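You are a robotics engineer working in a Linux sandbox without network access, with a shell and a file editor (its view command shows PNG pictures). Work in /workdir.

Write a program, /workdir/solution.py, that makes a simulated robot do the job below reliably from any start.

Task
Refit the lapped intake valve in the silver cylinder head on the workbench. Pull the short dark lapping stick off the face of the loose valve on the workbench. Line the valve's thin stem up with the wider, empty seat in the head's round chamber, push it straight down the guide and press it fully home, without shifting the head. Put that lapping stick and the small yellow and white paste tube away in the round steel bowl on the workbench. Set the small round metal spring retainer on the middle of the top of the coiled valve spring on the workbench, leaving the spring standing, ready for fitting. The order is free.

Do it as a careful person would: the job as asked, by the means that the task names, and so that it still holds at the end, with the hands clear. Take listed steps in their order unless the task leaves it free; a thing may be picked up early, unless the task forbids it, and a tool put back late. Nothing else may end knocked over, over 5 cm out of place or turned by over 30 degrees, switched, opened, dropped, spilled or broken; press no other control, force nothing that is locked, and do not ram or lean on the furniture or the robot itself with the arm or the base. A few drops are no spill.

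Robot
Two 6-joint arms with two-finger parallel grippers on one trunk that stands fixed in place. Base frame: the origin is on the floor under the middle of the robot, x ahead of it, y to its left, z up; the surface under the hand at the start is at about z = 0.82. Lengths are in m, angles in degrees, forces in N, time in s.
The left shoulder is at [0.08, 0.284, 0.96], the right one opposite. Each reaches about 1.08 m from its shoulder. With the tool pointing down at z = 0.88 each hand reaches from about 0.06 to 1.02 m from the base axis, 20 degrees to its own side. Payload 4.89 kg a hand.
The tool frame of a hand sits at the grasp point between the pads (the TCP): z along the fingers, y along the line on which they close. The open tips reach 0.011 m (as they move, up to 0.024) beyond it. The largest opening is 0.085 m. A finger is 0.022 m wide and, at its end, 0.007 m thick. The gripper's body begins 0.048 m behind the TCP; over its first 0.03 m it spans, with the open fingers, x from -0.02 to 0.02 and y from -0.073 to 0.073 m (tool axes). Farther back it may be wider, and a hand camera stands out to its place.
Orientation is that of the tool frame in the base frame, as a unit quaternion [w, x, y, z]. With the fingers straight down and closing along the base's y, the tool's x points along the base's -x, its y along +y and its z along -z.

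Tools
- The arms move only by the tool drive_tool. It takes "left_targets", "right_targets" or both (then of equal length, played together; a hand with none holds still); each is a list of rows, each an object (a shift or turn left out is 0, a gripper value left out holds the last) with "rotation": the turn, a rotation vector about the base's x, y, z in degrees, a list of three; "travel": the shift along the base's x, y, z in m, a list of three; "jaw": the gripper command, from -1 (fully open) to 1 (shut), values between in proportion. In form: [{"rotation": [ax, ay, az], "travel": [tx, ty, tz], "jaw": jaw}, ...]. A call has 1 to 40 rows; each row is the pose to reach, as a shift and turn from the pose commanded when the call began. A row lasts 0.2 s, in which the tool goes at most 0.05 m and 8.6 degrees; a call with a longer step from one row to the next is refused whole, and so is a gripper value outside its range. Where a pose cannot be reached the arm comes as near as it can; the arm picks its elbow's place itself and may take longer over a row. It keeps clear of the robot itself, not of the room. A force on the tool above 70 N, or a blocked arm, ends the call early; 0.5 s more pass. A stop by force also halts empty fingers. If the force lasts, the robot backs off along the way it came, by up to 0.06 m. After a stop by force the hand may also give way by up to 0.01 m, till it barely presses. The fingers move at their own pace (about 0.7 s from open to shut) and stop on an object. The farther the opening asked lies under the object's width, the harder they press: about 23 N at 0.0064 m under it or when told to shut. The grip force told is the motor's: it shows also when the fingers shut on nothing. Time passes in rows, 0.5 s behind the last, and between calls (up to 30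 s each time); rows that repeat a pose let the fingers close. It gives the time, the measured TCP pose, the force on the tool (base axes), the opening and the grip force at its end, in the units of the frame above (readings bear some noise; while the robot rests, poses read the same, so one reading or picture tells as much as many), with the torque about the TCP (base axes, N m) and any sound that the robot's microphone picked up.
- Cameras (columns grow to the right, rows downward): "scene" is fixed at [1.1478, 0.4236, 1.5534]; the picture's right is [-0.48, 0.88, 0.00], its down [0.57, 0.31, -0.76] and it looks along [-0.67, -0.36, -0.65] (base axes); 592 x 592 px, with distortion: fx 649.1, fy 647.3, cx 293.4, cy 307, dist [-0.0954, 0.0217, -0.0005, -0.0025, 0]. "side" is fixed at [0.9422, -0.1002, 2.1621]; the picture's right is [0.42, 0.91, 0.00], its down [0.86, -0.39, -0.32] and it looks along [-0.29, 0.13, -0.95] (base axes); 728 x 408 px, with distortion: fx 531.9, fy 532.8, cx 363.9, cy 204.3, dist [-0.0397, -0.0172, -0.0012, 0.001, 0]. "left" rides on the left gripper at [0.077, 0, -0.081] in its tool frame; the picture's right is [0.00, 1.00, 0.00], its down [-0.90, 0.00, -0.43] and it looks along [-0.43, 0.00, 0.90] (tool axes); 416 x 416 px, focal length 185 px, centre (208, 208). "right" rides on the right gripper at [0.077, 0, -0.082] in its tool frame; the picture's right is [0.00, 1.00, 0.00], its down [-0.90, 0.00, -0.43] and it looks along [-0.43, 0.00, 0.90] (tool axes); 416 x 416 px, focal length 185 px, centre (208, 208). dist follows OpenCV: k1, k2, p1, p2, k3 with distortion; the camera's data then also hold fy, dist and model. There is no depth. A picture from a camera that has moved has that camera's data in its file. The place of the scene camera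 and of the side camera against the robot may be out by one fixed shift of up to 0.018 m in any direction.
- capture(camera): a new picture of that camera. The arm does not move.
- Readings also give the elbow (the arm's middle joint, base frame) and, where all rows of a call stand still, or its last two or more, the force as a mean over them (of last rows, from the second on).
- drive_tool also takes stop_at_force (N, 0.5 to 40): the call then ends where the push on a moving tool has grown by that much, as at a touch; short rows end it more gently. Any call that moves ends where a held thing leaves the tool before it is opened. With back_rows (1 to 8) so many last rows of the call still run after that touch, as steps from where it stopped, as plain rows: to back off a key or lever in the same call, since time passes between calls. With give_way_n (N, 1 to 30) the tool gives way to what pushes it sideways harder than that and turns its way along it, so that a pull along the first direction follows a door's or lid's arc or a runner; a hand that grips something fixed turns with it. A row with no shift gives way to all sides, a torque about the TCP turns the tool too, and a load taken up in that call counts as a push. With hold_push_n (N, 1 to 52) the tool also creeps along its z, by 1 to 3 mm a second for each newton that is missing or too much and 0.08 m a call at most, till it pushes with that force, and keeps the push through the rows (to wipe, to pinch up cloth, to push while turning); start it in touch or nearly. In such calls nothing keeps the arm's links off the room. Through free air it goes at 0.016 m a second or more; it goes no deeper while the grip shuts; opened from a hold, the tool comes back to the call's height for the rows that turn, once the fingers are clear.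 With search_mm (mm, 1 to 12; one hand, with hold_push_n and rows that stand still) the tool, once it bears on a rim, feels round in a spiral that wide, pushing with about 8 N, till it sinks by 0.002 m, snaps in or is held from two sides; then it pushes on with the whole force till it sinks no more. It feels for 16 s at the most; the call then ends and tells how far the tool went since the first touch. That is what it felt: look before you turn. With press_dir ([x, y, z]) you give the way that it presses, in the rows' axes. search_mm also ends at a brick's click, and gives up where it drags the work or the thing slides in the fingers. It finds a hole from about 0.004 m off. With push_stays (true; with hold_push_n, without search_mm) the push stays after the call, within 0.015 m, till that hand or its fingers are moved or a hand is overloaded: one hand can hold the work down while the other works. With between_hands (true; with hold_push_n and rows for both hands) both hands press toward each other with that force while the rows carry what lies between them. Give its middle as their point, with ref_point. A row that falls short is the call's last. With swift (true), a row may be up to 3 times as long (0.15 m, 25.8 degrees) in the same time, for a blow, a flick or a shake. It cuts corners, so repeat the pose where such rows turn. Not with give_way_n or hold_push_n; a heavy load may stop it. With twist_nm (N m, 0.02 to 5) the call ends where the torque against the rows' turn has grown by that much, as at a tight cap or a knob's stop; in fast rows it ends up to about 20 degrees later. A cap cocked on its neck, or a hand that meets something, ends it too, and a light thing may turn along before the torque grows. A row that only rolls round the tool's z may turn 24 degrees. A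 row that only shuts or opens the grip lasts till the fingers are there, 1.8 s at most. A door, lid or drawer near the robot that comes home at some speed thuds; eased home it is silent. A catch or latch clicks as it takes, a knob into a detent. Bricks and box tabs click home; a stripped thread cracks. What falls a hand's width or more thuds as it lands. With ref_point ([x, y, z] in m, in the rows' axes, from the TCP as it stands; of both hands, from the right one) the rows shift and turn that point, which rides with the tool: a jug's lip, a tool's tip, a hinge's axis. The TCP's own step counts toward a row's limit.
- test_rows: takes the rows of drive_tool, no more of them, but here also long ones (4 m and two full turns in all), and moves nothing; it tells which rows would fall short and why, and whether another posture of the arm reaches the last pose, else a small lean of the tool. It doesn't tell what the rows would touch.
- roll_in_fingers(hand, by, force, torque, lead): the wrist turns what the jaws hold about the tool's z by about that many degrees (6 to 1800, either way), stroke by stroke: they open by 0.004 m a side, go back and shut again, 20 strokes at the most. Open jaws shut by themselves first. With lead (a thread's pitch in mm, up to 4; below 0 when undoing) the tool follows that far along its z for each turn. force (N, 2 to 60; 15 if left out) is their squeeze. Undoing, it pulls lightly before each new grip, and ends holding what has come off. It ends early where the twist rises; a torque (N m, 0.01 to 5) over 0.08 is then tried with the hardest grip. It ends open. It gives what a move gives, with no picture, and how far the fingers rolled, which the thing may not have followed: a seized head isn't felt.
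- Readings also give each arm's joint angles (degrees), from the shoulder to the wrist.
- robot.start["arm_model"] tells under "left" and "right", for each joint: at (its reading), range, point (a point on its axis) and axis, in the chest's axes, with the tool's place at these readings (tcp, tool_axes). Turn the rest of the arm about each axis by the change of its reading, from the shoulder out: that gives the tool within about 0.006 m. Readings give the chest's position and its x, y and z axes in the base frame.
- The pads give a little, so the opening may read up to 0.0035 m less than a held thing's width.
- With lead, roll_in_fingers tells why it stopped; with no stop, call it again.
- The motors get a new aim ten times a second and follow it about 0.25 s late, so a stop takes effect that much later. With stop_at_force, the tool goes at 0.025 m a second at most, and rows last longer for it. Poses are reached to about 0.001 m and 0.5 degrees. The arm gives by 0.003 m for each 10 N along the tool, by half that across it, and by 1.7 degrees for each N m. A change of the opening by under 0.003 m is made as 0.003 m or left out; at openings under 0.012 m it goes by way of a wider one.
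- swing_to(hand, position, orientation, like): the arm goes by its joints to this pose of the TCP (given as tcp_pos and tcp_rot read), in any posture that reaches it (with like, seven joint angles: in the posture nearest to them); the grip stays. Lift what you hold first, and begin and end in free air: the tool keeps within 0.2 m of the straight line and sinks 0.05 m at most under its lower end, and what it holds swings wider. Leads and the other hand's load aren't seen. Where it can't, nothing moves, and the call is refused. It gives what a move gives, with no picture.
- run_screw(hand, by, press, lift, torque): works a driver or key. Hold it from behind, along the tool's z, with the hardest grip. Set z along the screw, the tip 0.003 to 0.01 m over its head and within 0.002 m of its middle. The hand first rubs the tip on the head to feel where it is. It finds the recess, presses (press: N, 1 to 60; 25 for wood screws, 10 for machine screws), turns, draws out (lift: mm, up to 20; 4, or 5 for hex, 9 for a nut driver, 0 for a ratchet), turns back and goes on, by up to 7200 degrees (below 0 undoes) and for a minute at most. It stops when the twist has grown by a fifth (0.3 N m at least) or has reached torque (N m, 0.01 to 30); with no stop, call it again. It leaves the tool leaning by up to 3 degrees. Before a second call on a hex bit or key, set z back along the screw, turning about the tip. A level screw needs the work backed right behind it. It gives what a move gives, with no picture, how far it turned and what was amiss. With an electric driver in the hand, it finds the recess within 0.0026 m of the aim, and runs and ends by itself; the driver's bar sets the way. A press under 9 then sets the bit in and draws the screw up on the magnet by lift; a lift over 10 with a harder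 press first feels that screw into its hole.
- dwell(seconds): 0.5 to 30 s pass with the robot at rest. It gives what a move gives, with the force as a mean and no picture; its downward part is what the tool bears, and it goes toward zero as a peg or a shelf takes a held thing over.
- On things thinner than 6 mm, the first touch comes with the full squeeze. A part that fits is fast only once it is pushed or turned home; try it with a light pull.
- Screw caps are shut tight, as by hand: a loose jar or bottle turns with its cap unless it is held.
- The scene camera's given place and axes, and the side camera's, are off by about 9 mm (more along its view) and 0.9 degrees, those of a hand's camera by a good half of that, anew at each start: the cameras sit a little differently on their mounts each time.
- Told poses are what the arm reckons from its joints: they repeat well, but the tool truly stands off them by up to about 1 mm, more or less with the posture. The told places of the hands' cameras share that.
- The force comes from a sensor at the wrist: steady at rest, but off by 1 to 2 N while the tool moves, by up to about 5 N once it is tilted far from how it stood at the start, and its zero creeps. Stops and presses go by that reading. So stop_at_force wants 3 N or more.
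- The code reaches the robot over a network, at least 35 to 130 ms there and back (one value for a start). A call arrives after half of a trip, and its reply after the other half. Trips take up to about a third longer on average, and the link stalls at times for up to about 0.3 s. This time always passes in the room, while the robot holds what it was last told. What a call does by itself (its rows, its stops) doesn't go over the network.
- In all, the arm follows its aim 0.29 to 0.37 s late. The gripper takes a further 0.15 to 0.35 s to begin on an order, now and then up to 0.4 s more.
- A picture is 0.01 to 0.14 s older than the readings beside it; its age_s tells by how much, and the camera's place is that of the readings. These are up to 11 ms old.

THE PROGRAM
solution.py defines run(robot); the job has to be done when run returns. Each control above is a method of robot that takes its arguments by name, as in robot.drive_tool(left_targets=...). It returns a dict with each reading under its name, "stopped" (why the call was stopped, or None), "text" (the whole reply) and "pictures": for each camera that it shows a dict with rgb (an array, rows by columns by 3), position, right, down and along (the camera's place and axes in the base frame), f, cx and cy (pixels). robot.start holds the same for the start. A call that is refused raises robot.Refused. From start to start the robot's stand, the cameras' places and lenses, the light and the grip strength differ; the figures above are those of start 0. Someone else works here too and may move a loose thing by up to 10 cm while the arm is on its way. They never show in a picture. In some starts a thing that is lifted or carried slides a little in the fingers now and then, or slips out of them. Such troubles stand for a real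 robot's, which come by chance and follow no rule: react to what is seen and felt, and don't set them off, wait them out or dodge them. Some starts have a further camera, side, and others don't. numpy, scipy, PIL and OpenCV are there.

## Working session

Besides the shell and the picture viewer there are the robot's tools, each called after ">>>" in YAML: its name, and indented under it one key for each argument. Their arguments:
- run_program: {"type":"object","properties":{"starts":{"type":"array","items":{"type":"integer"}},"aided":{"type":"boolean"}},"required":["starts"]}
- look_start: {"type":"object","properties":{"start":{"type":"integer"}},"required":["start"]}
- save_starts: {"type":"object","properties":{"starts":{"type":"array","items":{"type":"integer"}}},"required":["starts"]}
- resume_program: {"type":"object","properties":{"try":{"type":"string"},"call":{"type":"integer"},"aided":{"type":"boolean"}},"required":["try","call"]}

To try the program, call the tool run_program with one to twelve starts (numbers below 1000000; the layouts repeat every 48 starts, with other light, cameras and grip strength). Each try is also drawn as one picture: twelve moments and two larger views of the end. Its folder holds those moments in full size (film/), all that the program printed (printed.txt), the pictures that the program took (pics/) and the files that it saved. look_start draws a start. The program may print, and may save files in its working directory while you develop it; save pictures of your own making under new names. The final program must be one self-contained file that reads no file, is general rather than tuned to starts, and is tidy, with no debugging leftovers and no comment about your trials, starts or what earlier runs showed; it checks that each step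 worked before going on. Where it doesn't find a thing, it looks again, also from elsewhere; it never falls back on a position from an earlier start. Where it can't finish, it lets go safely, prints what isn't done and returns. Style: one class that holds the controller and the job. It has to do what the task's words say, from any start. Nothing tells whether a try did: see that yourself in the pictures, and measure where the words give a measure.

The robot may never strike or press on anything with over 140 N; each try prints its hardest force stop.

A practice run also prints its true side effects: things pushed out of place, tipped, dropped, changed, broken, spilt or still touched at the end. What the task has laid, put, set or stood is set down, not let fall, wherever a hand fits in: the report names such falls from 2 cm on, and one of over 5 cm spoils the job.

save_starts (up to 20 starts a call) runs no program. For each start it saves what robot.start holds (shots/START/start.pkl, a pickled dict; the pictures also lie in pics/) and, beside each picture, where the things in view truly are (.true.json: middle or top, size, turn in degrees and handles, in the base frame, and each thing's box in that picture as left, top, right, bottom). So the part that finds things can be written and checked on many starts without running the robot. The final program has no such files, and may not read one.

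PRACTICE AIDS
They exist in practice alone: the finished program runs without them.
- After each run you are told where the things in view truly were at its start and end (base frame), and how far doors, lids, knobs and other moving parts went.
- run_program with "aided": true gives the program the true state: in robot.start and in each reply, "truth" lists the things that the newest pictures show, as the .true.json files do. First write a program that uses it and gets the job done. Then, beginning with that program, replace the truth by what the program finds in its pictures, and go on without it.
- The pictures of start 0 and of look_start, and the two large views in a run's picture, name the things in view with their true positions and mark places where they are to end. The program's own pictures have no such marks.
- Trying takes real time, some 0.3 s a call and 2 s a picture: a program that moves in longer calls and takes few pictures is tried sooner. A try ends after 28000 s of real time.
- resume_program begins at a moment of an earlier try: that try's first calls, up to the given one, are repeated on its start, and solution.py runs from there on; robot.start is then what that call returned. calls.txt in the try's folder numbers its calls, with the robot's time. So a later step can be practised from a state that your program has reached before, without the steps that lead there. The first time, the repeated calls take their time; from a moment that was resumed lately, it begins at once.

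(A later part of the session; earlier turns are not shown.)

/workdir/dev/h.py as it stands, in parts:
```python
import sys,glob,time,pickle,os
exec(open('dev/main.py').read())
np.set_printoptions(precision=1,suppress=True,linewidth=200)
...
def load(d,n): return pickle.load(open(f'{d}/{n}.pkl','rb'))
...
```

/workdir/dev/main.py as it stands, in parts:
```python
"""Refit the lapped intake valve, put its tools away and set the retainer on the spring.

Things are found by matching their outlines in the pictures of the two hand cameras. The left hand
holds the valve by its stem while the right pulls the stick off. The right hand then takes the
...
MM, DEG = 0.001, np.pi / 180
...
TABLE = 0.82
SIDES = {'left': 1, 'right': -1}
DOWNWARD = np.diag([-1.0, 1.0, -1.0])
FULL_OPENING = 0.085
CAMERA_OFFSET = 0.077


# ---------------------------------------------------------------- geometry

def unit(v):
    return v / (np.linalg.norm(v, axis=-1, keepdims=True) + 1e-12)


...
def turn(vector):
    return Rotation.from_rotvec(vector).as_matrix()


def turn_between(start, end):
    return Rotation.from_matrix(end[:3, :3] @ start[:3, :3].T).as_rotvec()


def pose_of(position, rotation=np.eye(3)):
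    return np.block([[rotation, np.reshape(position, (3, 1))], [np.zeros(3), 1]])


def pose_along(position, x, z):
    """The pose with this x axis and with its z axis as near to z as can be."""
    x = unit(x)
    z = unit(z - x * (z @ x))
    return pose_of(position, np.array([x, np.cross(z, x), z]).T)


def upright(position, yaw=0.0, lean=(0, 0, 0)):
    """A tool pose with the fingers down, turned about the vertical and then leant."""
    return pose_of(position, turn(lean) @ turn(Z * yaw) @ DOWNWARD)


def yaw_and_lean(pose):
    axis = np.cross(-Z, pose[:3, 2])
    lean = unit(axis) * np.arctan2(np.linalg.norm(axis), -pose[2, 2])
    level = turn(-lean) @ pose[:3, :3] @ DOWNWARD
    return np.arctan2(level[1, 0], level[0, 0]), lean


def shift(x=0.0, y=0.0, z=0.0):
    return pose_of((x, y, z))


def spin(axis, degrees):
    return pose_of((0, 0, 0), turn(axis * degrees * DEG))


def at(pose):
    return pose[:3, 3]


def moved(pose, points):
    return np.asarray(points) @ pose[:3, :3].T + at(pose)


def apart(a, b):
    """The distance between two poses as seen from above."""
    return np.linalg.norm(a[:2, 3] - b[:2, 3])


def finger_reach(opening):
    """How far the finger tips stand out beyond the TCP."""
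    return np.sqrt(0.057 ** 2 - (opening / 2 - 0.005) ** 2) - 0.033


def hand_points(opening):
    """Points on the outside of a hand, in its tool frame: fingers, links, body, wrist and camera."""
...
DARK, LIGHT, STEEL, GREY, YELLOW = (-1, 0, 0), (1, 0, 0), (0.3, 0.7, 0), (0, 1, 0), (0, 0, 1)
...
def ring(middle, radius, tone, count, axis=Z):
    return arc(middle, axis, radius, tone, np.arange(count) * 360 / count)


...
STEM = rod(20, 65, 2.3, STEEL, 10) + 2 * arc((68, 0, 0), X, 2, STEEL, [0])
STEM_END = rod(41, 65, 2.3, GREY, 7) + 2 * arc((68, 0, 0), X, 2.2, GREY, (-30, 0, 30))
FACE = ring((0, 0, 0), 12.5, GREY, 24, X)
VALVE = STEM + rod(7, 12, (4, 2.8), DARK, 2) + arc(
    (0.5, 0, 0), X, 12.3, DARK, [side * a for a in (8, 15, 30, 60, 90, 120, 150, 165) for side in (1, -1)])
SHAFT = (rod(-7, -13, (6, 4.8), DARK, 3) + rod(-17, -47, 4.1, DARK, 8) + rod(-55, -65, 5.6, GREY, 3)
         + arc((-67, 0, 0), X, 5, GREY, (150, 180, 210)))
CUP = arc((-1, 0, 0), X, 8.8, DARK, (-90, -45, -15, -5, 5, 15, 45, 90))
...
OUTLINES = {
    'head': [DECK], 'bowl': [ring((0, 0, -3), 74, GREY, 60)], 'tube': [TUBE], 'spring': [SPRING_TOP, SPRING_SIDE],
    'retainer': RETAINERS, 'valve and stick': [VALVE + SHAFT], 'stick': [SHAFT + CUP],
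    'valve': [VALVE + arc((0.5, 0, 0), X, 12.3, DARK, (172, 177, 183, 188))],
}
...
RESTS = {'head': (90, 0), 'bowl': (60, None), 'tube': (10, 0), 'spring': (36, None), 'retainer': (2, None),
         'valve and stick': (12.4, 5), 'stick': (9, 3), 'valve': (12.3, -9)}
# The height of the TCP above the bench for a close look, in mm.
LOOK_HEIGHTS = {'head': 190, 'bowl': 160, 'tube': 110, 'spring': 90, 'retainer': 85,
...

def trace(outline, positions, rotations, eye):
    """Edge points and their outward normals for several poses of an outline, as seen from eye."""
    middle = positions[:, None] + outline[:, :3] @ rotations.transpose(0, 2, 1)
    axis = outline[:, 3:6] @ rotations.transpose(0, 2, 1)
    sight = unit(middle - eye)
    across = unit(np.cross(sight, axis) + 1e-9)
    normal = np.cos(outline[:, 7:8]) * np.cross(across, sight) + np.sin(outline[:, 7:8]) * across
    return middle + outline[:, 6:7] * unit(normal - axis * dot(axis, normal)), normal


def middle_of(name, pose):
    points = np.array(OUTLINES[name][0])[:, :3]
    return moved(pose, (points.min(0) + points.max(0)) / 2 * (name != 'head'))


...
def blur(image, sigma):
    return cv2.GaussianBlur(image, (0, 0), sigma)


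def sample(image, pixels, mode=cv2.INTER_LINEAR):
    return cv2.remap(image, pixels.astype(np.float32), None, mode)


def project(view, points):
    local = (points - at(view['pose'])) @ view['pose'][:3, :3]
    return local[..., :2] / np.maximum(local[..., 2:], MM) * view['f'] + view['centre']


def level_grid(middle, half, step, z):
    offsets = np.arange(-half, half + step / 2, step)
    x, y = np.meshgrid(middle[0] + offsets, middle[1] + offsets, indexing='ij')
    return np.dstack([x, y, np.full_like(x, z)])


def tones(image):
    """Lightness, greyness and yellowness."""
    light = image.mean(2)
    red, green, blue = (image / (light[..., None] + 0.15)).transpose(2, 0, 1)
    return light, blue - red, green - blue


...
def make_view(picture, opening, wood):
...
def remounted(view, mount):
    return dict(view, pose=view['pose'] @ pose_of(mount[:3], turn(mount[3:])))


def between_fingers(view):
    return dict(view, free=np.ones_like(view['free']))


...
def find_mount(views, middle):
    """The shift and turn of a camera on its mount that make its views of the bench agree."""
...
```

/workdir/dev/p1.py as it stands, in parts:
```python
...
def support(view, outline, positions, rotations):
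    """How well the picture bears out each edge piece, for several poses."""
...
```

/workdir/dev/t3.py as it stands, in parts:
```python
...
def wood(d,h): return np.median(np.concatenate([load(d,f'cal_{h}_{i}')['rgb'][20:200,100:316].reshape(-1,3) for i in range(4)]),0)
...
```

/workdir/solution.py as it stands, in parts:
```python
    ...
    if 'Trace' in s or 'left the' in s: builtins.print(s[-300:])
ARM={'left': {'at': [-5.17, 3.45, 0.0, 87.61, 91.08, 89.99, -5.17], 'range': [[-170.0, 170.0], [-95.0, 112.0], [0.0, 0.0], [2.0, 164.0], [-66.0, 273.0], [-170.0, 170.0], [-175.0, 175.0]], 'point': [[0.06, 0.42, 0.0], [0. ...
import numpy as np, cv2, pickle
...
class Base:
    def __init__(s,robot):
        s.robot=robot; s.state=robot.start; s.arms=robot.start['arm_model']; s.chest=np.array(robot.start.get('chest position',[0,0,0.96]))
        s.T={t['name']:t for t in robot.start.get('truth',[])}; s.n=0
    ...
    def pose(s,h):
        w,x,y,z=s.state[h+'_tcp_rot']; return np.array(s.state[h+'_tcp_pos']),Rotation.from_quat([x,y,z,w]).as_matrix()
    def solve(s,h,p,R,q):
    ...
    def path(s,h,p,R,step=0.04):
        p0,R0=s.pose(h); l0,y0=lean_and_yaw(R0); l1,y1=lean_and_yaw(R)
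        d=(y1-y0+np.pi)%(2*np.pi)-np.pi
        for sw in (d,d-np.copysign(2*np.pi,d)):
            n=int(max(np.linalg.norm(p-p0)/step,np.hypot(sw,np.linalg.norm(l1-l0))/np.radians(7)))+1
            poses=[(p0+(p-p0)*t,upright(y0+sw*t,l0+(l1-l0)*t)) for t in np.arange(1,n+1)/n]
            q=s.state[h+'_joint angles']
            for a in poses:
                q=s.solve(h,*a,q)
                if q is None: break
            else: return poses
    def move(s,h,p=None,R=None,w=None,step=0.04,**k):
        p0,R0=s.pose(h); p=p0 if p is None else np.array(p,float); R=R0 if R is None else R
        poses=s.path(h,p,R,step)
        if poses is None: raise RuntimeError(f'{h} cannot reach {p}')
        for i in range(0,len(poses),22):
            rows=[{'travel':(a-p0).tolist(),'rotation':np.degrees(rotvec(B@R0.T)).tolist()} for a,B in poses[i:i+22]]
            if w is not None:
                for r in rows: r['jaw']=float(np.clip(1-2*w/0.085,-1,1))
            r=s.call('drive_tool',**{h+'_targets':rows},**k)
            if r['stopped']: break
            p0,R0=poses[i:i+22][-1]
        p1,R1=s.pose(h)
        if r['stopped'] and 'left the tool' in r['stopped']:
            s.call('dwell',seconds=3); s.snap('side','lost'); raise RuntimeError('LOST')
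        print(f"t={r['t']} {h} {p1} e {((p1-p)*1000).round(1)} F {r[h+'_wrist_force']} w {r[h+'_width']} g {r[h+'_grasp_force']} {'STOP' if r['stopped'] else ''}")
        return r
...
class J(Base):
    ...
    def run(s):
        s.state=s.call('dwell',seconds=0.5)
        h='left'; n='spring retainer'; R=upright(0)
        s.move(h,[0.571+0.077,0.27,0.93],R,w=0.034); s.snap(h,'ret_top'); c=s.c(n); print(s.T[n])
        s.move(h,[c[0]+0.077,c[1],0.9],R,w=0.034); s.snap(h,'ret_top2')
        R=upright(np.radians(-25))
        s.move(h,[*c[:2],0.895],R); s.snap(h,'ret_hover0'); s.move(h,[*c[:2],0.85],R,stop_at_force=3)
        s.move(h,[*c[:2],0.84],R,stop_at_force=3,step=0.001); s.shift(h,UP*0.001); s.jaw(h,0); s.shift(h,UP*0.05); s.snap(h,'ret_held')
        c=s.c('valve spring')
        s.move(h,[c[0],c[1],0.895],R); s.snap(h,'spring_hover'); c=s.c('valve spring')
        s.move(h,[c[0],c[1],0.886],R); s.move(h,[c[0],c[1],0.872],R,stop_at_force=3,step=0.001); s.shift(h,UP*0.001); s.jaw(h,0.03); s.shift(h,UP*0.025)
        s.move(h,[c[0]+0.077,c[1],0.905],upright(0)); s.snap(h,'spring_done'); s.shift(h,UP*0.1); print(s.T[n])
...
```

View /workdir/pics/a.png

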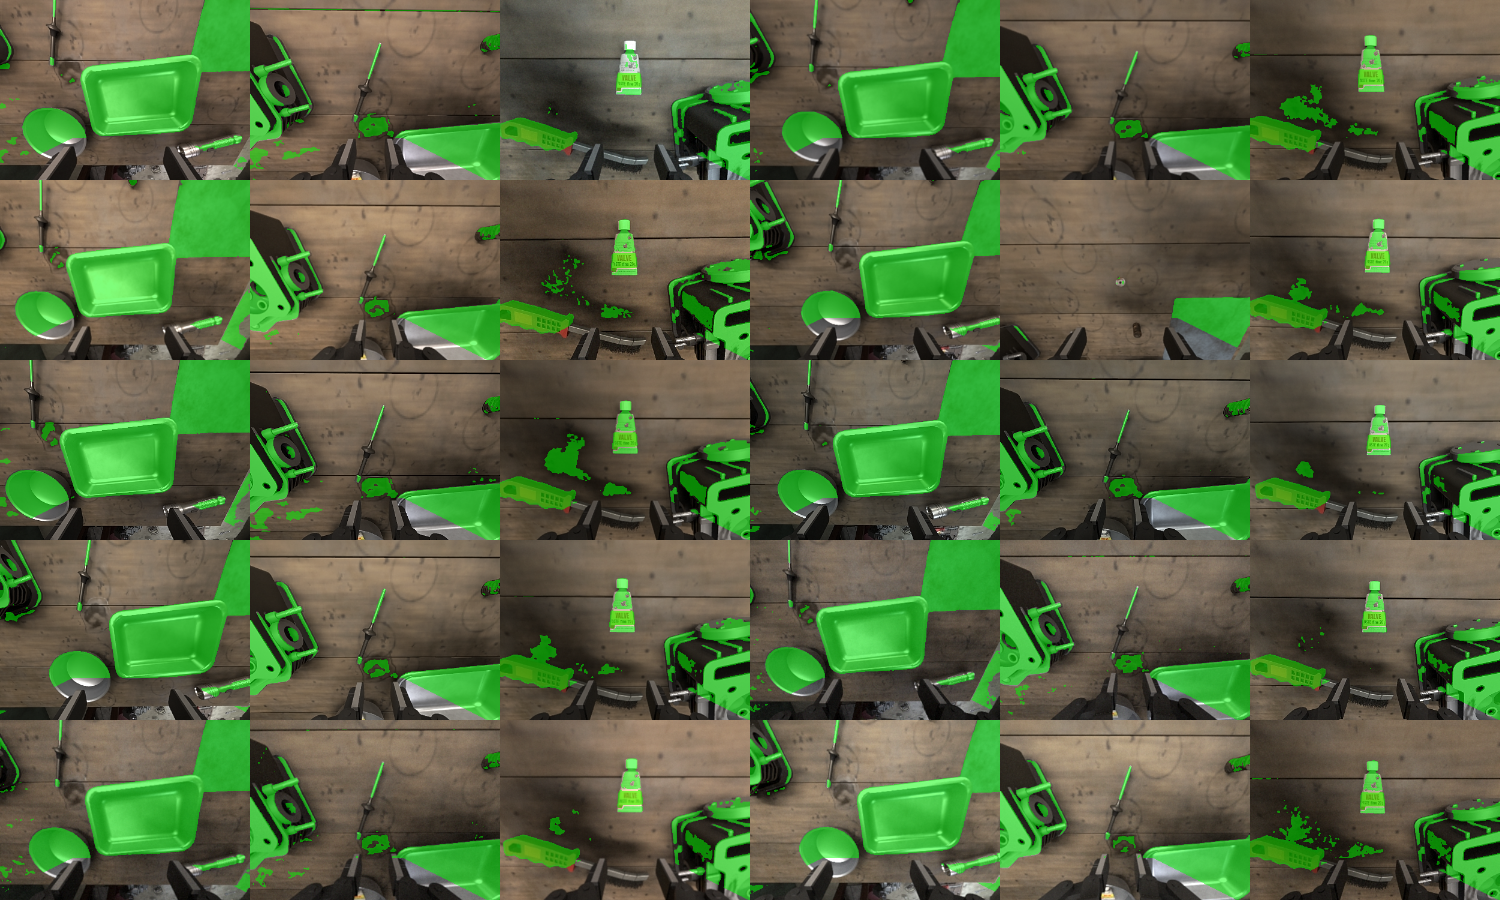

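```bash
cd /workdir && cp dev/main.py dev/main_v0.py && python3 - <<'E'
s=open('dev/main.py').read()
s=s.replace('''FULL_OPENING = 0.085
CAMERA_OFFSET = 0.077
''','''FULL_OPENING = 0.085
CAMERA_OFFSET = 0.077
JOINTS = [0, 1, 3, 4, 5, 6]
YAWS = np.array([0, 30, -30, 60, -60, 90, -90, 120, -120, 150, -150, 180]) * DEG
MAP_MIDDLE, MAP_HALF, MAP_CELL = (0.6, 0), 0.7, 0.005
TRIES = 6
''')
s=s.replace('''def at(pose):''','''def inverse(pose):
    return np.linalg.inv(pose)


def at(pose):''')
a=s.index('# The height of the TCP above the bench for a close look'); b=s.index('def trace(')
s=s[:a]+'''# For a close look from above: the height of the TCP over the bench in mm, and the score that is sure.
LOOKS = {'head': (190, 0.75), 'bowl': (160, 0.48), 'tube': (110, 0.62), 'spring': (90, 0.7), 'retainer': (85, 0.75),
         'valve and stick': (135, 0.64), 'stick': (105, 0.62), 'valve': (105, 0.62)}
LIKELY = 0.65
# How each is taken, in mm: where along x, how far above that the TCP is, the opening before,
# and the least and the greatest width of a good grip.
GRASPS = {'tube': (6, 16, 52, 17, 42), 'retainer': (0, 22.4, 32, 9, 23), 'stick': (-34, 17, 24, 6, 13),
          'valve and stick': (28, 14, 24, 3, 7), 'valve': (28, 14, 22, 3, 7)}
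# The room that the bulky things take up, in mm: from and to in x, from and to in y, and their height.
BULKS = {'head': (-88, 65, -96, 79, 90), 'tube': (-29, 35, -19, 19, 20), 'spring': (-11, 11, -11, 11, 43)}
TIP = np.array([0.068, 0, 0])
GUIDE_DEPTH, SEAT_DEPTH = 0.033, 0.009
SEATED = ring((0, 0, -9), 12.5, LIGHT, 24)

# Tool poses in the valve's frame: on the stem, on the stick, and round the rim.
ON_STEM = shift(0.028, 0, 0.014) @ spin(X, 180)
ON_STICK = spin(X, -90) @ shift(-0.038, 0, 0.016) @ spin(X, 180)
ON_RIM = pose_along((-0.0175, 0, 0), Z, X)


'''+s[b:]
open('dev/main.py','w').write(s)
E
cat > dev/job.py <<'E'


# ---------------------------------------------------------------- the robot at work

class ValveRefit:
    """The controller and the job. What goes wrong raises RuntimeError, and the step is tried anew."""

    def __init__(self, robot):
        self.robot, self.state = robot, robot.start
        self.arms, self.chest = robot.start['arm_model'], np.array(robot.start['chest position'])
        self.wood, self.mounts = {}, {}
        self.cells = level_grid(MAP_MIDDLE, MAP_HALF, MAP_CELL, TABLE)
        self.clutter = np.full(self.cells.shape[:2], 0.5)
        self.view, self.survey = None, []
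        self.places = {}
        self.loads, self.grips = {}, {}
        self.dropped = set()

    # ------------------------------------------------------------ arms

    def tool(self, hand):
        turned = Rotation.from_quat(np.roll(self.state[hand + '_tcp_rot'], -1))
        return pose_of(self.state[hand + '_tcp_pos'], turned.as_matrix())

    def width(self, hand):
        return self.state[hand + '_width']

    def holder(self, name):
        return next((hand for hand, load in self.loads.items() if load == name), None)

    def carried(self, hand):
        return self.tool(hand) @ self.grips[hand]

    def call(self, control, **arguments):
        """Work a control, make sure that both hands still have their loads, and tell why it stopped."""
        try:
            self.state = getattr(self.robot, control)(**arguments)
        except self.robot.Refused as refusal:
            raise RuntimeError(f'a move was refused: {refusal}') from refusal
        stopped = self.state['stopped'] or ''
        for hand, name in self.loads.items():
            if self.width(hand) < 2.5 * MM or f'({hand} hand): the held thing left' in stopped:
                self.places[self.loads.pop(hand)] = self.carried(hand)
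                self.dropped.add(name)
                raise RuntimeError(f'the {name} slipped out of the {hand} hand')
        return stopped

    def joints_for(self, hand, pose, joints):
        """Joint angles near the given ones that reach a pose, well within their ranges; else None."""
        arm, joints = self.arms[hand], np.array(joints, float)
        for _ in range(12):
            link, axes, pivots = pose_of(self.chest), [], []
            for i in JOINTS:
                axis, pivot = np.array(arm['axis'][i]), pose_of(arm['point'][i])
                axes.append(link[:3, :3] @ axis)
                pivots.append(at(link @ pivot))
                link = link @ pivot @ spin(axis, joints[i] - arm['at'][i]) @ inverse(pivot)
            tool = link @ pose_of(arm['tcp'], np.transpose(arm['tool_axes']))
            error = np.r_[at(pose) - at(tool), 0.3 * turn_between(tool, pose)]
            if np.linalg.norm(error) < 0.5 * MM:
                low, high = np.array(arm['range'])[JOINTS].T
                inside = (joints[JOINTS] > low + (3, 3, 14, 3, 3, 2)) & (joints[JOINTS] < high - 3)
                return joints if inside.all() else None
            slopes = np.c_[np.cross(axes, at(tool) - np.array(pivots)), 0.3 * np.array(axes)]
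            joints[JOINTS] += np.linalg.solve(slopes @ slopes.T + 1e-5 * np.eye(6), slopes @ error).clip(-0.4, 0.4) / DEG
        return None

    def can_follow(self, hand, poses):
        joints = self.state[hand + '_joint angles']
        return all((joints := self.joints_for(hand, pose, joints)) is not None for pose in poses)

    def route(self, hand, goal, pace=0.04):
        """A pose for each row on the straight way to a goal, turning whichever way the wrist can."""
        start = self.tool(hand)
        (yaw, lean), (last_yaw, last_lean) = yaw_and_lean(start), yaw_and_lean(goal)
        way, short = at(goal) - at(start), (last_yaw - yaw + np.pi) % (2 * np.pi) - np.pi
        for sweep in (short, short - np.copysign(2 * np.pi, short)):
            count = int(max(np.linalg.norm(way) / pace, np.linalg.norm([sweep, *(last_lean - lean)]) / (7 * DEG))) + 1
            poses = [upright(at(start) + way * t, yaw + sweep * t, lean + (last_lean - lean) * t)
                     for t in np.arange(1, count + 1) / count]
            if self.can_follow(hand, poses):
                return poses
        return None

    def follow(self, hand, poses, opening=None, guard=None):
        """Drive through poses. With a guard, in N, stop at a touch and tell whether there was one."""
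        if poses is None:
            raise RuntimeError(f'a place is out of the {hand} hand\'s reach')
        jaw = {} if opening is None else {'jaw': 1 - 2 * float(opening) / FULL_OPENING}
        options = {'stop_at_force': guard} if guard else {}
        start = self.tool(hand)
        for first in range(0, len(poses), 22):
            part = poses[first:first + 22]
            rows = [{'travel': (at(pose) - at(start)).tolist(), 'rotation': (turn_between(start, pose) / DEG).tolist(),
                     **jaw} for pose in part]
            if stopped := self.call('drive_tool', **{hand + '_targets': rows}, **options):
                if guard:
                    return True
                raise RuntimeError(stopped)
            start = part[-1]
        if np.linalg.norm(at(start) - at(self.tool(hand))) > 0.008:
            raise RuntimeError(f'the {hand} hand fell short of its goal')
        return False

    def move(self, hand, goal, opening=None, pace=0.025, guard=None):
        return self.follow(hand, self.route(hand, goal, pace), opening, guard)

    def rise(self, hand, height):
        self.move(hand, shift(z=height) @ self.tool(hand), pace=0.015)

    def back_off(self, hand, distance):
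        self.move(hand, self.tool(hand) @ shift(z=-distance))

    def set_jaws(self, hand, opening):
        self.call('drive_tool', **{hand + '_targets': [{'jaw': 1 - 2 * float(opening) / FULL_OPENING}]})
        return self.width(hand)

    # ------------------------------------------------------------ keeping clear of things

    def note_clutter(self, view):
        """Mark on the map where a view shows something other than bare wood."""
        pixels = project(view, self.cells)
        light, grey, yellow = tones(sample(blur(view['image'], 1.5), pixels))
        near = np.linalg.norm(self.cells[..., :2] - at(view['pose'])[:2], axis=2) < 0.22
        seen = near & (light > 0.4) & (sample(view['free'], pixels) > 0.99)
        foreign = (np.abs(grey) > 0.13) | (np.abs(yellow) > 0.14)
        self.clutter[seen] = np.where(foreign, 0.5 + 0.5 * self.clutter, 0.3 * self.clutter)[seen]

    def relief(self):
        """The height of what stands on each cell of the map. Unknown things count as 0.05 m high."""
        unknown = 0.05 * cv2.morphologyEx(np.uint8(self.clutter > 0.6), cv2.MORPH_OPEN, np.ones((5, 5)))
        known = np.zeros_like(unknown)
        for name in self.places.keys() & {'bowl', *BULKS}:
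            x, y = moved(inverse(self.places[name]), self.cells).transpose(2, 0, 1)[:2] / MM
            if name == 'bowl':
                outside = np.hypot(x, y) - 77
                height = np.interp(np.hypot(x, y), (47, 69), (0, 60))
            else:
                *box, height = BULKS[name]
                outside = np.max([box[0] - x, x - box[1], box[2] - y, y - box[3]], 0)
            unknown[outside < 15] = 0
            known = np.maximum(known, (outside < 4) * height * MM)
        return np.maximum(known, cv2.dilate(unknown, np.ones((3, 3))))

    def gaps(self, hand, poses, opening=None, floor=-1.0):
        """How far the hand and its load are above things in each pose; the bare bench counts as floor."""
        points = hand_points(self.width(hand) if opening is None else opening)
        if hand in self.loads:
            outline = np.array(OUTLINES[self.loads[hand]][0])
            points = np.vstack([points] + [moved(self.grips[hand], outline[:, :3] + outline[:, 6:7] * side)
                                           for side in (Y, -Y, Z, -Z)])
        points = np.array([moved(pose, points) for pose in poses]) - self.cells[0, 0]
        i, j = np.round(points[..., :2] / MAP_CELL).astype(int).clip(0, len(self.cells) - 1).transpose(2, 0, 1)
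        heights = self.relief()[i, j]
        return (points[..., 2] - np.where(heights > 0, heights, floor)).min(1)

    def choose(self, hand, poses, opening=None):
        """The first pose within reach that is clear of things or, if none is, the clearest."""
        for index in np.argsort(-self.gaps(hand, poses, opening).clip(max=4 * MM), kind='stable'):
            if self.route(hand, poses[index]):
                return poses[index]
        raise RuntimeError(f'a place is out of the {hand} hand\'s reach')

    def free_spots(self, near):
        """Points on the bench that both hands reach: the roomy ones first, and of those the nearest."""
        room = cv2.distanceTransform(np.uint8(self.relief() == 0), cv2.DIST_L2, 5) * MAP_CELL
        points, room = self.cells[::4, ::4].reshape(-1, 3), room[::4, ::4].ravel()
        cost = np.linalg.norm(points - near, axis=1) - 5 * room.clip(max=0.11)
        shared = (np.abs(points[:, 0] - 0.5) < 0.11) & (np.abs(points[:, 1]) < 0.3)
        return points[shared][np.argsort(cost[shared])]

    def travel(self, hand, goal, opening=None):
        """Go up, across and down. A load goes slowly and low, and rather round tall things than over."""
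        loaded, start = hand in self.loads, self.tool(hand)
        direct = self.route(hand, goal, 0.015 if loaded else 0.04)
        if direct is None:
            raise RuntimeError(f'a place is out of the {hand} hand\'s reach')
        aside, plans = np.cross(Z, at(goal) - at(start)), []
        for bulge in (0, 0.15, -0.15, 0.3, -0.3, 0.45, -0.45) if list(self.loads) == [hand] else (0,):
            poses = np.array([start] + direct)
            poses[:, :3, 3] += np.outer(np.sin(np.linspace(0, np.pi, len(poses))), aside * bulge)
            height = np.max(poses[:, 2, 3] - self.gaps(hand, poses, floor=0.01)) + (0.015 if loaded else 0.03)
            poses[:, 2, 3] = poses[:, 2, 3].clip(height)
            plans.append((height + 0.05 * abs(bulge), poses))
        poses = next((poses for _, poses in sorted(plans, key=lambda plan: plan[0]) if self.can_follow(hand, poses)), None)
        if poses is not None and poses[0, 2, 3] > start[2, 3] + MM:
            self.move(hand, poses[0], pace=0.015 if loaded else 0.03)
        self.follow(hand, None if poses is None else poses[1:], opening)
        if poses[-1, 2, 3] > goal[2, 3] + MM:
            tight = self.gaps(hand, [goal])[0] < 0
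            if self.move(hand, goal, pace=0.005 if tight else 0.015, guard=4 if tight else None):
                raise RuntimeError(f'something is in the {hand} hand\'s way')

    def park(self, hand):
        home = upright((0.4, 0.5 * SIDES[hand], TABLE + 0.33))
        if hand not in self.loads and apart(self.tool(hand), home) > 0.02:
            self.travel(hand, home)

    # ------------------------------------------------------------ finding things

    def picture(self, hand):
        self.call('dwell', seconds=0.5)
        return self.robot.capture(camera=hand)['pictures'][hand]

    def look(self, hand):
        view = make_view(self.picture(hand), self.width(hand), self.wood[hand])
        self.view = remounted(view, self.mounts[hand])
        return self.view

    def look_down(self, hand, point, height):
        """A view from straight above a point, with the TCP at this height over the bench."""
        self.park('right' if hand == 'left' else 'left')
        position = (*point[:2], TABLE + height)
        self.travel(hand, self.choose(hand, [upright(position, yaw) @ shift(-CAMERA_OFFSET) for yaw in YAWS]))
        self.note_clutter(self.look(hand))
        return self.view

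    def calibrate(self, hand):
        """Learn the colour of the bench, and how the hand's camera sits on its mount."""
        pictures = []
        for x, y, yaw in ((0.45, 0.25, 100), (0.45, 0.25, 0), (0.45, 0.25, -100), (0.52, 0.22, 0)):
            self.move(hand, upright((x, y * SIDES[hand], TABLE + 0.16), yaw * DEG), FULL_OPENING, pace=0.04)
            pictures.append(self.picture(hand))
        self.wood[hand] = np.median([picture['rgb'][20:200, 100:316] for picture in pictures], axis=(0, 1, 2))
        views = [make_view(picture, FULL_OPENING, self.wood[hand]) for picture in pictures]
        self.mounts[hand] = find_mount(views, (0.43, 0.25 * SIDES[hand]))

    def sweep(self, near):
        """Views that cover the bench, the nearest first. Tall things may stand at its far side."""
        points = [np.array([x, y, TABLE]) for x in (0.36, 0.55, 0.74) for y in (0.33, 0.08, -0.08, -0.33)]
        for point in sorted(points, key=lambda p: (p[1] * near[1] < 0, np.linalg.norm(p - near))):
            hand = 'left' if point[1] > 0 else 'right'
            if hand not in self.loads and not (self.loads and abs(point[1]) < 0.2):
                yield self.look_down(hand, point, 0.17 if point[0] < 0.7 else 0.24)

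    def hand_for(self, place, favourite):
        """The favourite hand, unless it is empty and the other is free and much nearer to a place."""
        def distance(hand):
            return apart(place, pose_of(self.arms[hand]['point'][0])) - 0.3 * (hand == favourite)

        return favourite if self.loads else min(SIDES, key=distance)

    def guesses(self, name, favourite):
        """Where a thing may be: where it was, round about there, and wherever the bench shows its like."""
        def sightings(views):
            found = [sighting for view in views for sighting in spot(view, name, at(view['pose']) + 0.02 * X, 0.17)]
            return [pose for pose, score in sorted(found, key=lambda sighting: -sighting[1])[:3]
                    if score > LIKELY * LOOKS[name][1]]

        last = self.places.get(name)
        if last is None:
            yield from sightings(self.survey)
        else:
            yield last
            yield from sightings([self.look_down(self.hand_for(last, favourite), at(last), 0.22)])
        for view in self.sweep(self.cells.mean((0, 1)) if last is None else at(last)):
            yield from sightings([view])

    def inspect(self, hand, name, place, surface=TABLE):
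        """The exact pose of a thing that is near this place, seen from straight above; else None."""
        height, sure = LOOKS[name]
        for _ in range(4):
            middle = middle_of(name, place)
            view = self.look_down(hand, middle, height * MM)
            place, score = next(iter(spot(view, name, middle, 0.07, surface)), (None, 0))
            if score < LIKELY * sure:
                return None
            if np.linalg.norm((middle_of(name, place) - middle)[:2]) < 0.012:
                return place if score > sure else None
        return None

    def find(self, name, favourite):
        """Note where a thing is, and tell which hand has seen it from close by."""
        for guess in self.guesses(name, favourite):
            hand = self.hand_for(guess, favourite)
            if (place := self.inspect(hand, name, guess)) is not None:
                self.places[name] = place
                return hand
        raise RuntimeError(f'the {name} was not found')

    def still_there(self, hand, name, leeway):
        """The pose of a thing that the hand is about to meet, seen past the fingers; None if it has moved."""
        view, place = between_fingers(self.look(hand)), self.places[name]
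        pose, score = max((fit([(view, outline)], place, (3, 3, 0, 0, 0, 2)) for outline in OUTLINES[name]),
                          key=lambda sighting: sighting[1])
        return pose if score > LIKELY * LOOKS[name][1] and apart(pose, place) < leeway else None

    # ------------------------------------------------------------ taking and putting

    def grip(self, hand, name, place, least, most):
        """Shut the fingers on a thing, which they centre, and note how it sits in them."""
        opening = self.width(hand)
        if not least < self.set_jaws(hand, 0) < most:
            self.set_jaws(hand, opening)
            raise RuntimeError(f'the {hand} hand missed the {name}')
        grip = inverse(self.tool(hand)) @ place
        self.loads[hand], self.grips[hand] = name, shift(y=-grip[1, 3]) @ grip
        self.places.pop(name, None)

    def release(self, hand, widen):
        self.places[self.loads.pop(hand)] = self.carried(hand)
        self.set_jaws(hand, self.width(hand) + widen)

    def grasps(self, name):
        """Tool poses for taking a thing, the plainest first, all with the finger tips off its support."""
        along, above, opening = np.multiply(GRASPS[name][:3], MM)
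        place, rod_like = self.places[name], RESTS[name][1]
        lowest = place[2, 3] - RESTS[name][0] * MM + (2 if rod_like else 0.5) * MM
        poses = []
        for roll, pitch in ((0, 0), (0, 15), (0, -15), (20, 0), (-20, 0), (0, 30), (0, -30), (35, 0), (-35, 0)):
            for yaw in YAWS + np.pi if rod_like is None else (0, np.pi):
                pose = (place @ shift(along) @ spin(Z, yaw / DEG) @ spin(X, roll) @ spin(Y, pitch)
                        @ shift(z=above) @ spin(X, 180))
                excess = max(lowest - moved(pose, hand_points(opening))[:, 2].min(), 0) / -pose[2, 2]
                if (rod_like or not roll) and above + excess < finger_reach(opening) + 0.5 * MM:
                    poses.append(pose @ shift(z=-excess))
        return poses

    def take(self, hand, name):
        opening, least, most = np.multiply(GRASPS[name][2:], MM)
        grasp, place = self.choose(hand, self.grasps(name), opening), self.places[name]
        self.travel(hand, grasp @ shift(z=-0.04), opening)
        if self.still_there(hand, name, 0.008) is None:
            raise RuntimeError(f'the {name} has been moved')
        if self.move(hand, grasp, pace=0.004, guard=4):
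            if self.tool(hand)[2, 3] > grasp[2, 3] + 0.006:
                raise RuntimeError(f'the {hand} hand cannot get at the {name}')
            self.back_off(hand, MM)
        self.grip(hand, name, pose_along(at(place), place[:3, 0], -grasp[:3, 2]) if RESTS[name][1] else place, least, most)

    def set_down(self, hand, pose, leeway):
        """Lower a load toward a tool pose until it rests, no higher than leeway above it, and let go."""
        if not (self.move(hand, shift(z=0.008) @ pose, pace=0.004, guard=3)
                or self.move(hand, shift(z=-0.006) @ pose, pace=0.001, guard=3)) or self.tool(hand)[2, 3] > pose[2, 3] + leeway:
            self.rise(hand, 0.02)
            raise RuntimeError(f'the {self.loads[hand]} does not come to rest where it should')
        self.rise(hand, 0.5 * MM)
        self.release(hand, 0.008)
        self.rise(hand, 0.03)

    def lay_aside(self, hand):
        """Lay a load on a free part of the bench."""
        height, slope = RESTS[self.loads[hand]]
        point = self.free_spots(at(self.tool(hand)))[0] + height * MM * Z
        poses = [pose_of(point, turn(Z * yaw)) @ spin(Y, -(slope or 0)) @ inverse(self.grips[hand]) for yaw in YAWS + np.pi]
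        if poses[0][2, 2] > -0.5:
            poses = [upright(point + 0.055 * Z, yaw) @ spin(Y, -50) for yaw in YAWS]
        pose = self.choose(hand, poses)
        self.travel(hand, shift(z=0.03) @ pose)
        self.move(hand, shift(z=-0.03) @ pose, pace=0.003, guard=3)
        self.release(hand, 0.008)
        self.back_off(hand, 0.04)

    # ------------------------------------------------------------ tube and stick

    def in_bowl(self, hand, name):
        self.find('bowl', hand)
        bowl = self.places['bowl']
        return any(score > 0.3 and np.linalg.norm((middle_of(name, pose) - at(bowl))[:2]) < 0.04
                   for pose, score in spot(self.view, name, at(bowl), 0.06, TABLE + 3 * MM))

    def put_away(self, name):
        """Lay the tube or the stick on the bowl's floor, side by side."""
        hand = self.holder(name)
        if hand is None:
            if name in self.places and apart(self.places[name], self.places['bowl']) < 0.12 and self.in_bowl('right', name):
                return
            hand = self.find(name, 'right')
            self.take(hand, name)
        for _ in range(3):
            bowl, (height, slope) = at(self.places['bowl']), RESTS[name]
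            point = np.array([bowl[0], bowl[1] + (0.019 if name == 'stick' else -0.006), TABLE + (height + 3) * MM])
            outward = np.cross(unit(point - self.arms[hand]['point'][0]), Z)
            rest = spin(Y, -slope) @ shift(*-middle_of(name, np.eye(4))) @ inverse(self.grips[hand])
            poses = [pose_of(point, turn(outward * lean * DEG) @ turn(Z * yaw)) @ rest
                     for lean in range(0, 35, 5) for yaw in (np.pi, 0)]
            pose = self.choose(hand, [pose for pose in poses if self.route(hand, shift(z=0.075) @ pose)] or poses)
            self.travel(hand, shift(z=0.075) @ pose)
            if self.still_there(hand, 'bowl', 0.008) is not None:
                self.set_down(hand, pose, 0.03)
                if self.in_bowl(hand, name):
                    return
                break
            self.find('bowl', hand)
        raise RuntimeError(f'the {name} is not seen in the bowl')

    # ------------------------------------------------------------ the valve

    def hold_by_stem(self, name):
        """Get the valve into the left hand with its tip toward the camera, if need be by way of the bench."""
        for _ in range(3):
            if self.holder(name) is None:
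                self.take(self.find(name, 'left'), name)
            if self.holder(name) == 'left' and self.grips['left'][0, 0] > 0.98:
                return
            self.lay_aside(self.holder(name))
        raise RuntimeError('the left hand cannot get a good hold of the valve')

    def meeting(self, near):
        """Poses of the valve at which both hands, leaning apart, have room: for the pull and the hand-over."""
        for point, yaw in itertools.product(self.free_spots(near)[:40], (155, 170, 140)):
            pull = pose_of(point + 0.033 * Z, turn(Z * yaw * DEG)) @ spin(X, 45)
            hand_over = shift(z=0.025) @ pull @ spin(Z, -90)
            needs = {'left': [pull @ ON_STEM, hand_over @ ON_STEM],
                     'right': [pull @ ON_STICK, pull @ shift(-0.03) @ ON_STICK]
                     + [hand_over @ ON_RIM @ spin(Z, roll) for roll in (0, 60, -90)]}
            if all(self.gaps(hand, poses, 0.04).min() > 0.01 and all(self.route(hand, pose) for pose in poses)
                   for hand, poses in needs.items()):
                return pull, hand_over
        raise RuntimeError('there is no room for both hands')

    def approach(self, hand, pose, opening):
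        """Come to a pose near the other hand, from its own side and along the fingers."""
        self.park(hand)
        self.travel(hand, pose @ shift(z=-0.08), opening)
        self.move(hand, pose)

    def valve_in_left_hand(self, sights, spread):
        """The valve's pose as the views show it. If they don't, it is laid down, to be taken afresh."""
        pose, score = fit(sights, self.carried('left'), spread)
        if score < 0.4:
            self.park('right')
            self.lay_aside('left')
            raise RuntimeError('the valve has shifted in the left hand')
        self.grips['left'] = inverse(self.tool('left')) @ pose
        return pose

    def pull_stick_off(self, name):
        self.hold_by_stem(name)
        pull = self.meeting(at(self.carried('left')))[0]
        self.travel('left', pull @ inverse(self.grips['left']))
        self.approach('right', pull @ ON_STICK @ shift(z=-0.035), 0.025)
        valve = self.valve_in_left_hand([(between_fingers(self.look('right')), VALVE + SHAFT)], (4, 0, 3, 0, 6, 0))
        if self.move('right', valve @ ON_STICK, pace=0.005, guard=8):
            raise RuntimeError('the right hand cannot get at the stick')
        self.grip('right', 'stick', valve @ spin(X, -90), 0.006, 0.013)
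        self.move('right', valve @ shift(-0.025) @ ON_STICK, pace=0.005)
        if 'pop' not in self.state['text']:
            view = between_fingers(self.look('right'))
            if min(fit([(view, outline)], self.carried(hand), (2, 2, 2, 0, 2, 2))[1]
                   for hand, outline in (('left', VALVE), ('right', CUP))) < 0.4:
                self.release('right', 0.016)
                raise RuntimeError('the stick has not come off')
        self.loads['left'] = 'valve'
        self.move('right', upright(at(valve @ shift(-0.09)) + 0.03 * Z, yaw_and_lean(valve @ ON_STEM)[0]), pace=0.015)

    def hand_over(self):
        """Pass the valve from the left hand to the right, which takes it by the rim."""
        self.hold_by_stem('valve')
        place = self.meeting(at(self.carried('left')))[1]
        self.park('right')
        self.travel('left', place @ inverse(self.grips['left']))
        sights = [(between_fingers(self.look('left')), STEM_END)]
        before = place @ ON_RIM @ shift(z=-0.042)
        self.approach('right', before @ spin(Z, -60), 0.04)
        sights.append((between_fingers(self.look('right')), FACE))
        self.move('right', before)
        sights.append((between_fingers(self.look('right')), FACE))
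        valve = self.valve_in_left_hand(sights, (3, 1, 3, 0, 5, 1))
        if self.move('right', valve @ ON_RIM, pace=0.005, guard=8):
            raise RuntimeError('the right hand cannot get at the valve')
        self.grip('right', 'valve', valve, 0.021, 0.027)
        del self.loads['left']
        self.set_jaws('left', 0.03)
        self.back_off('left', 0.04)

    def measure_stem(self):
        """Find where the stem is in the right hand, by rolling it in front of the left camera.

        Each view gives its offset to one side; what the views have in common is the camera's own error.
        """
        start, sides, offsets, depths = self.tool('right'), [], [], []
        for roll in (0, 60, -90):
            self.move('right', start @ spin(Z, roll))
            view, tool, valve = self.look('left'), self.tool('right'), self.carried('right')
            facing = pose_along(at(valve), valve[:3, 0], at(view['pose']) - at(valve))
            pose, score = fit([(view, STEM)], facing, (3, 2, 0, 0, 0, 4))
            if score < 0.35:
                raise RuntimeError('the stem is not seen in the right hand')
            side, ends = tool[:3, :3].T @ facing[:3, 1], moved(inverse(tool) @ pose, [(0, 0, 0), TIP])
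            sides.append([*side[:2], 1])
            offsets.append(ends[:, :2] @ side[:2])
            depths.append(ends[:, 2])
        face, tip = np.c_[np.linalg.solve(sides, offsets)[:2].T, np.median(depths, 0)]
        self.grips['right'] = pose_along(face, tip - face, X)
        self.back_off('left', 0.05)
        self.park('left')

    def aim(self, pose):
        """Go to a pose with the valve's tip as exactly on its mark as the arm allows."""
        self.move('right', pose, pace=0.01)
        for _ in range(3):
            error = moved(pose @ self.grips['right'], TIP) - moved(self.carried('right'), TIP)
            if np.linalg.norm(error[:2]) < 0.3 * MM:
                break
            self.move('right', shift(*error[:2]) @ self.tool('right'))

    def insert(self):
        """Push the stem straight down the guide until the fingers meet the deck, and let the valve go."""
        def with_face_at(point):
            return pose_of(point) @ hanging @ inverse(self.grips['right'])

        hanging, above = pose_along((0, 0, 0), -Z, -X), (TIP[0] + 0.012) * Z
        for _ in range(3):
            guide = at(self.places['head'])
            self.travel('right', with_face_at(guide + above))
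            if (head := self.still_there('right', 'head', 0.003)) is not None:
                break
            self.find('head', 'right')
        else:
            raise RuntimeError('the head does not stay in its place')
        guide = (guide + at(head)) / 2
        entry = guide + (TIP[0] - GUIDE_DEPTH) * Z
        self.move('right', with_face_at(guide + above))
        for offset in [0 * X] + [turn(Z * angle * DEG) @ X * 1.5 * MM for angle in (0, 180, 60, 240, 120, 300)]:
            self.aim(with_face_at(entry + offset + 0.004 * Z))
            self.move('right', shift(z=-0.012) @ self.tool('right'), pace=0.001, guard=4)
            if self.carried('right')[2, 3] < entry[2] - 0.004:
                self.move('right', shift(z=guide[2] + 0.002 - self.carried('right')[2, 3]) @ self.tool('right'), pace=0.002, guard=8)
                if self.carried('right')[2, 3] < guide[2] + 0.012:
                    self.release('right', 0.01)
                    self.rise('right', 0.02)
                    return
            self.rise('right', entry[2] + 0.004 - self.carried('right')[2, 3])
        self.move('right', with_face_at(guide + above))
        raise RuntimeError('the stem does not enter the guide')

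    def seated(self):
        self.find('head', 'right')
        return fit([(self.view, SEATED)], self.places['head'], (0.5, 0.5, 0, 0, 0, 0))[1] > 0.6

    def press_home(self):
        """Press on the valve's face with shut fingers, and tell whether it is down on its seat."""
        home = self.places['head'] @ shift(z=finger_reach(0) - SEAT_DEPTH)
        home = self.choose('right', [upright(at(home), yaw_and_lean(home @ DOWNWARD)[0] + yaw) for yaw in (0, np.pi)], 0)
        self.travel('right', shift(z=0.03) @ home, 0)
        self.set_jaws('right', 0)
        pressed = self.move('right', shift(z=-0.012) @ home, pace=0.002, guard=18)
        height = self.tool('right')[2, 3] - home[2, 3]
        self.rise('right', 0.035)
        return pressed and height < 0.002

    def fit_valve(self, name):
        if self.holder(name) or not self.seated():
            if self.holder(name) == 'right' and self.grips['right'][2, 0] > 0.8:
                place = self.meeting(at(self.carried('right')))[1]
                self.travel('right', place @ ON_RIM)
                self.approach('left', place @ ON_STEM @ shift(z=-0.04), 0.03)
            else:
                self.hand_over()
            self.measure_stem()
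            self.insert()
        if not (self.press_home() and self.seated()):
            raise RuntimeError('the valve is not home')

    # ------------------------------------------------------------ the retainer

    def retainer_on_spring(self, hand):
        """The retainer's pose if it lies on the spring; else None."""
        spring = self.places['spring']
        place = self.inspect(hand, 'retainer', spring, spring[2, 3])
        return place if place is not None and apart(place, spring) < 0.01 else None

    def set_retainer(self, name):
        hand = self.holder(name) or 'left'
        for _ in range(5):
            if hand not in self.loads:
                if (place := self.retainer_on_spring(hand)) is None:
                    self.find('spring', hand)
                    hand = self.find(name, hand)
                elif apart(place, self.places['spring']) < 1.5 * MM:
                    return
                else:
                    self.places[name] = place
                self.take(hand, name)
            top = at(self.places['spring']) + RESTS[name][0] * MM * Z
            pose = self.choose(hand, [pose_of(top, turn(Z * yaw)) @ inverse(self.grips[hand]) for yaw in YAWS])
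            self.travel(hand, shift(z=0.025) @ pose @ shift(-0.025))
            if self.still_there(hand, 'spring', 0.003) is None:
                self.find('spring', hand)
            else:
                self.move(hand, shift(z=0.02) @ pose)
                self.set_down(hand, pose, 0.008)
        raise RuntimeError('the retainer is not on the middle of the spring')

    # ------------------------------------------------------------ the whole job

    def get_ready(self):
        """Set up the cameras, look the bench over and find what the hands must keep clear of."""
        for hand in SIDES:
            self.calibrate(hand)
            self.park(hand)
        self.survey = list(self.sweep(np.array([0.36, -0.33, TABLE])))
        for name, hand in (('head', 'right'), ('bowl', 'right'), ('spring', 'left')):
            self.find(name, hand)

    def clear_hands(self, keep=()):
        """Lay down all loads but those to keep, and take the empty hands out of the way."""
        for hand in SIDES:
            if hand not in self.loads and self.tool(hand)[2, 3] < TABLE + 0.15:
                self.back_off(hand, 0.04)
            self.park(hand)
        for hand, name in list(self.loads.items()):
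            if name not in keep:
                self.lay_aside(hand)
                self.park(hand)

    def attempt(self, action, *arguments):
        try:
            action(*arguments)
        except RuntimeError as trouble:
            print(f'Trouble: {trouble}.')
            return False
        return True

    def run(self):
        steps = {'tube': (self.put_away, 'the paste tube is not in the bowl'),
                 'valve and stick': (self.pull_stick_off, 'the stick is not off the valve'),
                 'stick': (self.put_away, 'the stick is not in the bowl'),
                 'valve': (self.fit_valve, 'the valve is not home in the head'),
                 'retainer': (self.set_retainer, 'the retainer is not on the spring')}
        tries = dict.fromkeys(steps, TRIES if any(self.attempt(self.get_ready) for _ in range(2)) else 0)
        while due := [name for name in steps if tries[name]
                      and not (name in ('stick', 'valve') and 'valve and stick' in steps)]:
            name = min(due, key=lambda name: self.holder(name) is None)
            tries[name] -= 1
            if self.attempt(steps[name][0], name):
                del steps[name]
            else:
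                self.attempt(self.clear_hands, [name for name in due if tries[name]])
        any(self.attempt(self.clear_hands) for _ in range(3))
        print('Not done: ' + '; '.join(text for _, text in steps.values()) + '.' if steps else 'All is done.')


def run(robot):
    ValveRefit(robot).run()
E
cat > dev/wrap.py <<'E'


# ======================= development wrapper =======================
import pickle, builtins, traceback, sys, time
np.set_printoptions(precision=1, suppress=True, linewidth=200)
_log = open('log.txt', 'w')
def log(*a): _log.write(' '.join(str(x) for x in a) + '\n'); _log.flush()
def print(*a): log('PRINT', *a); builtins.print('t=%.0f' % Dev.me.state['t'], *a)
def mm(p): return np.asarray(p) * 1e3
def ps(p): return '%s yaw %.0f' % (mm(at(p)), np.arctan2(p[1, 0], p[0, 0]) / DEG)
_fit, _spot = fit, spot
def fit(sights, pose, spread):
    p, s = _fit(sights, pose, spread); who = sys._getframe(1).f_code.co_name
    if who != 'spot':
        d = inverse(pose) @ p; log('      fit', who, '%.2f' % s, 'd', mm(at(d)), 'rot', Rotation.from_matrix(d[:3, :3]).as_rotvec() / DEG)
    return p, s
def spot(view, name, *a):
    r = _spot(view, name, *a); log('      spot', name, view.get('n'), ' | '.join('%.2f %s' % (s, ps(p)) for p, s in r[:2] if s > 0.25)); return r
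class Dev(ValveRefit):
    def __init__(s, robot):
        Dev.me = s; s.n = 0; s.T = {}; s.calls = 0
        super().__init__(robot)
    def call(s, control, **k):
        s.calls += 1
        try: return super().call(control, **k)
        finally:
            ex = [l for l in s.state['text'].split('\n') if not l.startswith(('t:', 'left_', 'right_', 'chest', 'taken', 'left joints', 'right joints'))]
            if ex: log('      TEXT', [e[:110] for e in ex])
    def follow(s, hand, poses, opening=None, guard=None):
        r = super().follow(hand, poses, opening, guard); T = s.tool(hand); y, l = yaw_and_lean(T)
        who = [sys._getframe(i).f_code.co_name for i in range(1, 6)]; who = [w for w in who if w not in ('move', 'follow', '<genexpr>', 'traced')][:2]
        log('   #%d t=%.0f %s %s yaw %.0f lean %.0f e %s F %s w %.1f %s %s' % (s.calls, s.state['t'], hand[0].upper(), mm(at(T)), y / DEG, np.linalg.norm(l) / DEG, mm(at(T) - at(poses[-1])), s.state[hand + '_wrist_force'], s.width(hand) * 1e3, 'TOUCH' if r else '', '<'.join(who)))
        return r
    def set_jaws(s, hand, o):
        w = super().set_jaws(hand, o); log('   #%d jaws %s %.1f -> %.1f F %s' % (s.calls, hand, o * 1e3, w * 1e3, s.state[hand + '_wrist_force'])); return w
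    def picture(s, hand):
        s.call('dwell', seconds=0.5); s.calls += 1
        r = s.robot.capture(camera=hand); pic = r['pictures'][hand]; s.n += 1
        for t in r.get('truth', []):
            o = s.T.get(t['name'])
            if o and 'centre' in t and np.abs(np.array(o['centre']) - t['centre']).max() > 0.0015 and t['name'] != 'tube cap': log('      MOVED', t['name'], o['centre'], '->', t['centre'], t.get('yaw'), t.get('tilt'))
            s.T[t['name']] = t
        d = dict(pic, state={k: v for k, v in s.state.items() if k not in ('pictures', 'arm_model', 'truth')}, truth=dict(s.T), cam=hand, places=dict(s.places), loads=dict(s.loads), grips=dict(s.grips))
        if hand in s.mounts: d.update(wood=s.wood[hand], mount=s.mounts[hand])
        pickle.dump(d, open('%03d.pkl' % s.n, 'wb')); log('      pic %03d' % s.n, hand)
        pickle.dump({k: getattr(s, k) for k in ('arms', 'chest', 'wood', 'mounts', 'clutter', 'places', 'loads', 'grips', 'dropped')}, open('state.pk', 'wb'))
        return pic
    def look(s, hand):
        v = super().look(hand); v['n'] = s.n; return v
def traced(name):
    f = getattr(ValveRefit, name)
    def g(s, *a):
        log(name, *[x for x in a if isinstance(x, str)]); r = f(s, *a)
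        if name == 'find': log('   found', a[0], ps(s.places[a[0]]))
        if name == 'calibrate': log('   mount', mm(s.mounts[a[0]][:3]), s.mounts[a[0]][3:] / DEG)
        if name == 'measure_stem': log('   face', mm(at(s.grips['right'])), 'tip', mm(moved(s.grips['right'], TIP)))
        if name == 'meeting': log('   at', ps(r[0]))
        if name in ('in_bowl', 'seated', 'press_home'): log('   ->', r)
        return r
    setattr(Dev, name, g)
for _n in 'calibrate find take set_down lay_aside in_bowl put_away meeting pull_stick_off hand_over measure_stem insert seated press_home fit_valve set_retainer clear_hands turn_over drag_clear'.split():
    if hasattr(ValveRefit, _n): traced(_n)
def run(robot):
    t = time.process_time()
    try: Dev(robot).run()
    except Exception: print(traceback.format_exc()[-700:])
    log('cpu', time.process_time() - t)
E
cat > dev/build.sh <<'E'
#!/bin/sh
# usage: build.sh [final | extra.py]
cd /workdir
if [ "$1" = final ]; then cat dev/main.py dev/job.py > solution.py; else cat dev/main.py dev/job.py dev/wrap.py $1 > solution.py; fi
python3 -m py_compile solution.py && wc -l solution.py
E
chmod +x dev/build.sh; dev/build.sh; python3 - <<'E'
import pickle
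s=pickle.load(open('/workdir/shots/0/start.pkl','rb')); print(s.keys()); print(s['arm_model']['left']['tool_axes'], s['chest position'], s['left_tcp_rot'])
E
```

```text
1086 solution.py
dict_keys(['stopped', 'text', 't', 'left_tcp_pos', 'left_tcp_rot', 'left_wrist_force', 'left_ft_torque', 'left_width', 'left_grasp_force', 'left_joint angles', 'left_elbow', 'right_tcp_pos', 'right_tcp_rot', 'right_wrist_force', 'right_ft_torque', 'right_width', 'right_grasp_force', 'right_joint angles', 'right_elbow', 'chest position', 'chest axes', 'pictures', 'arm_model'])
[[-1.0, 0.0003, -0.0014], [0.0003, 1.0, 0.0001], [0.0014, 0.0001, -1.0]] [0.0, -0.0001, 0.9601] [0.001, 0.0, 1.0, 0.0]
```

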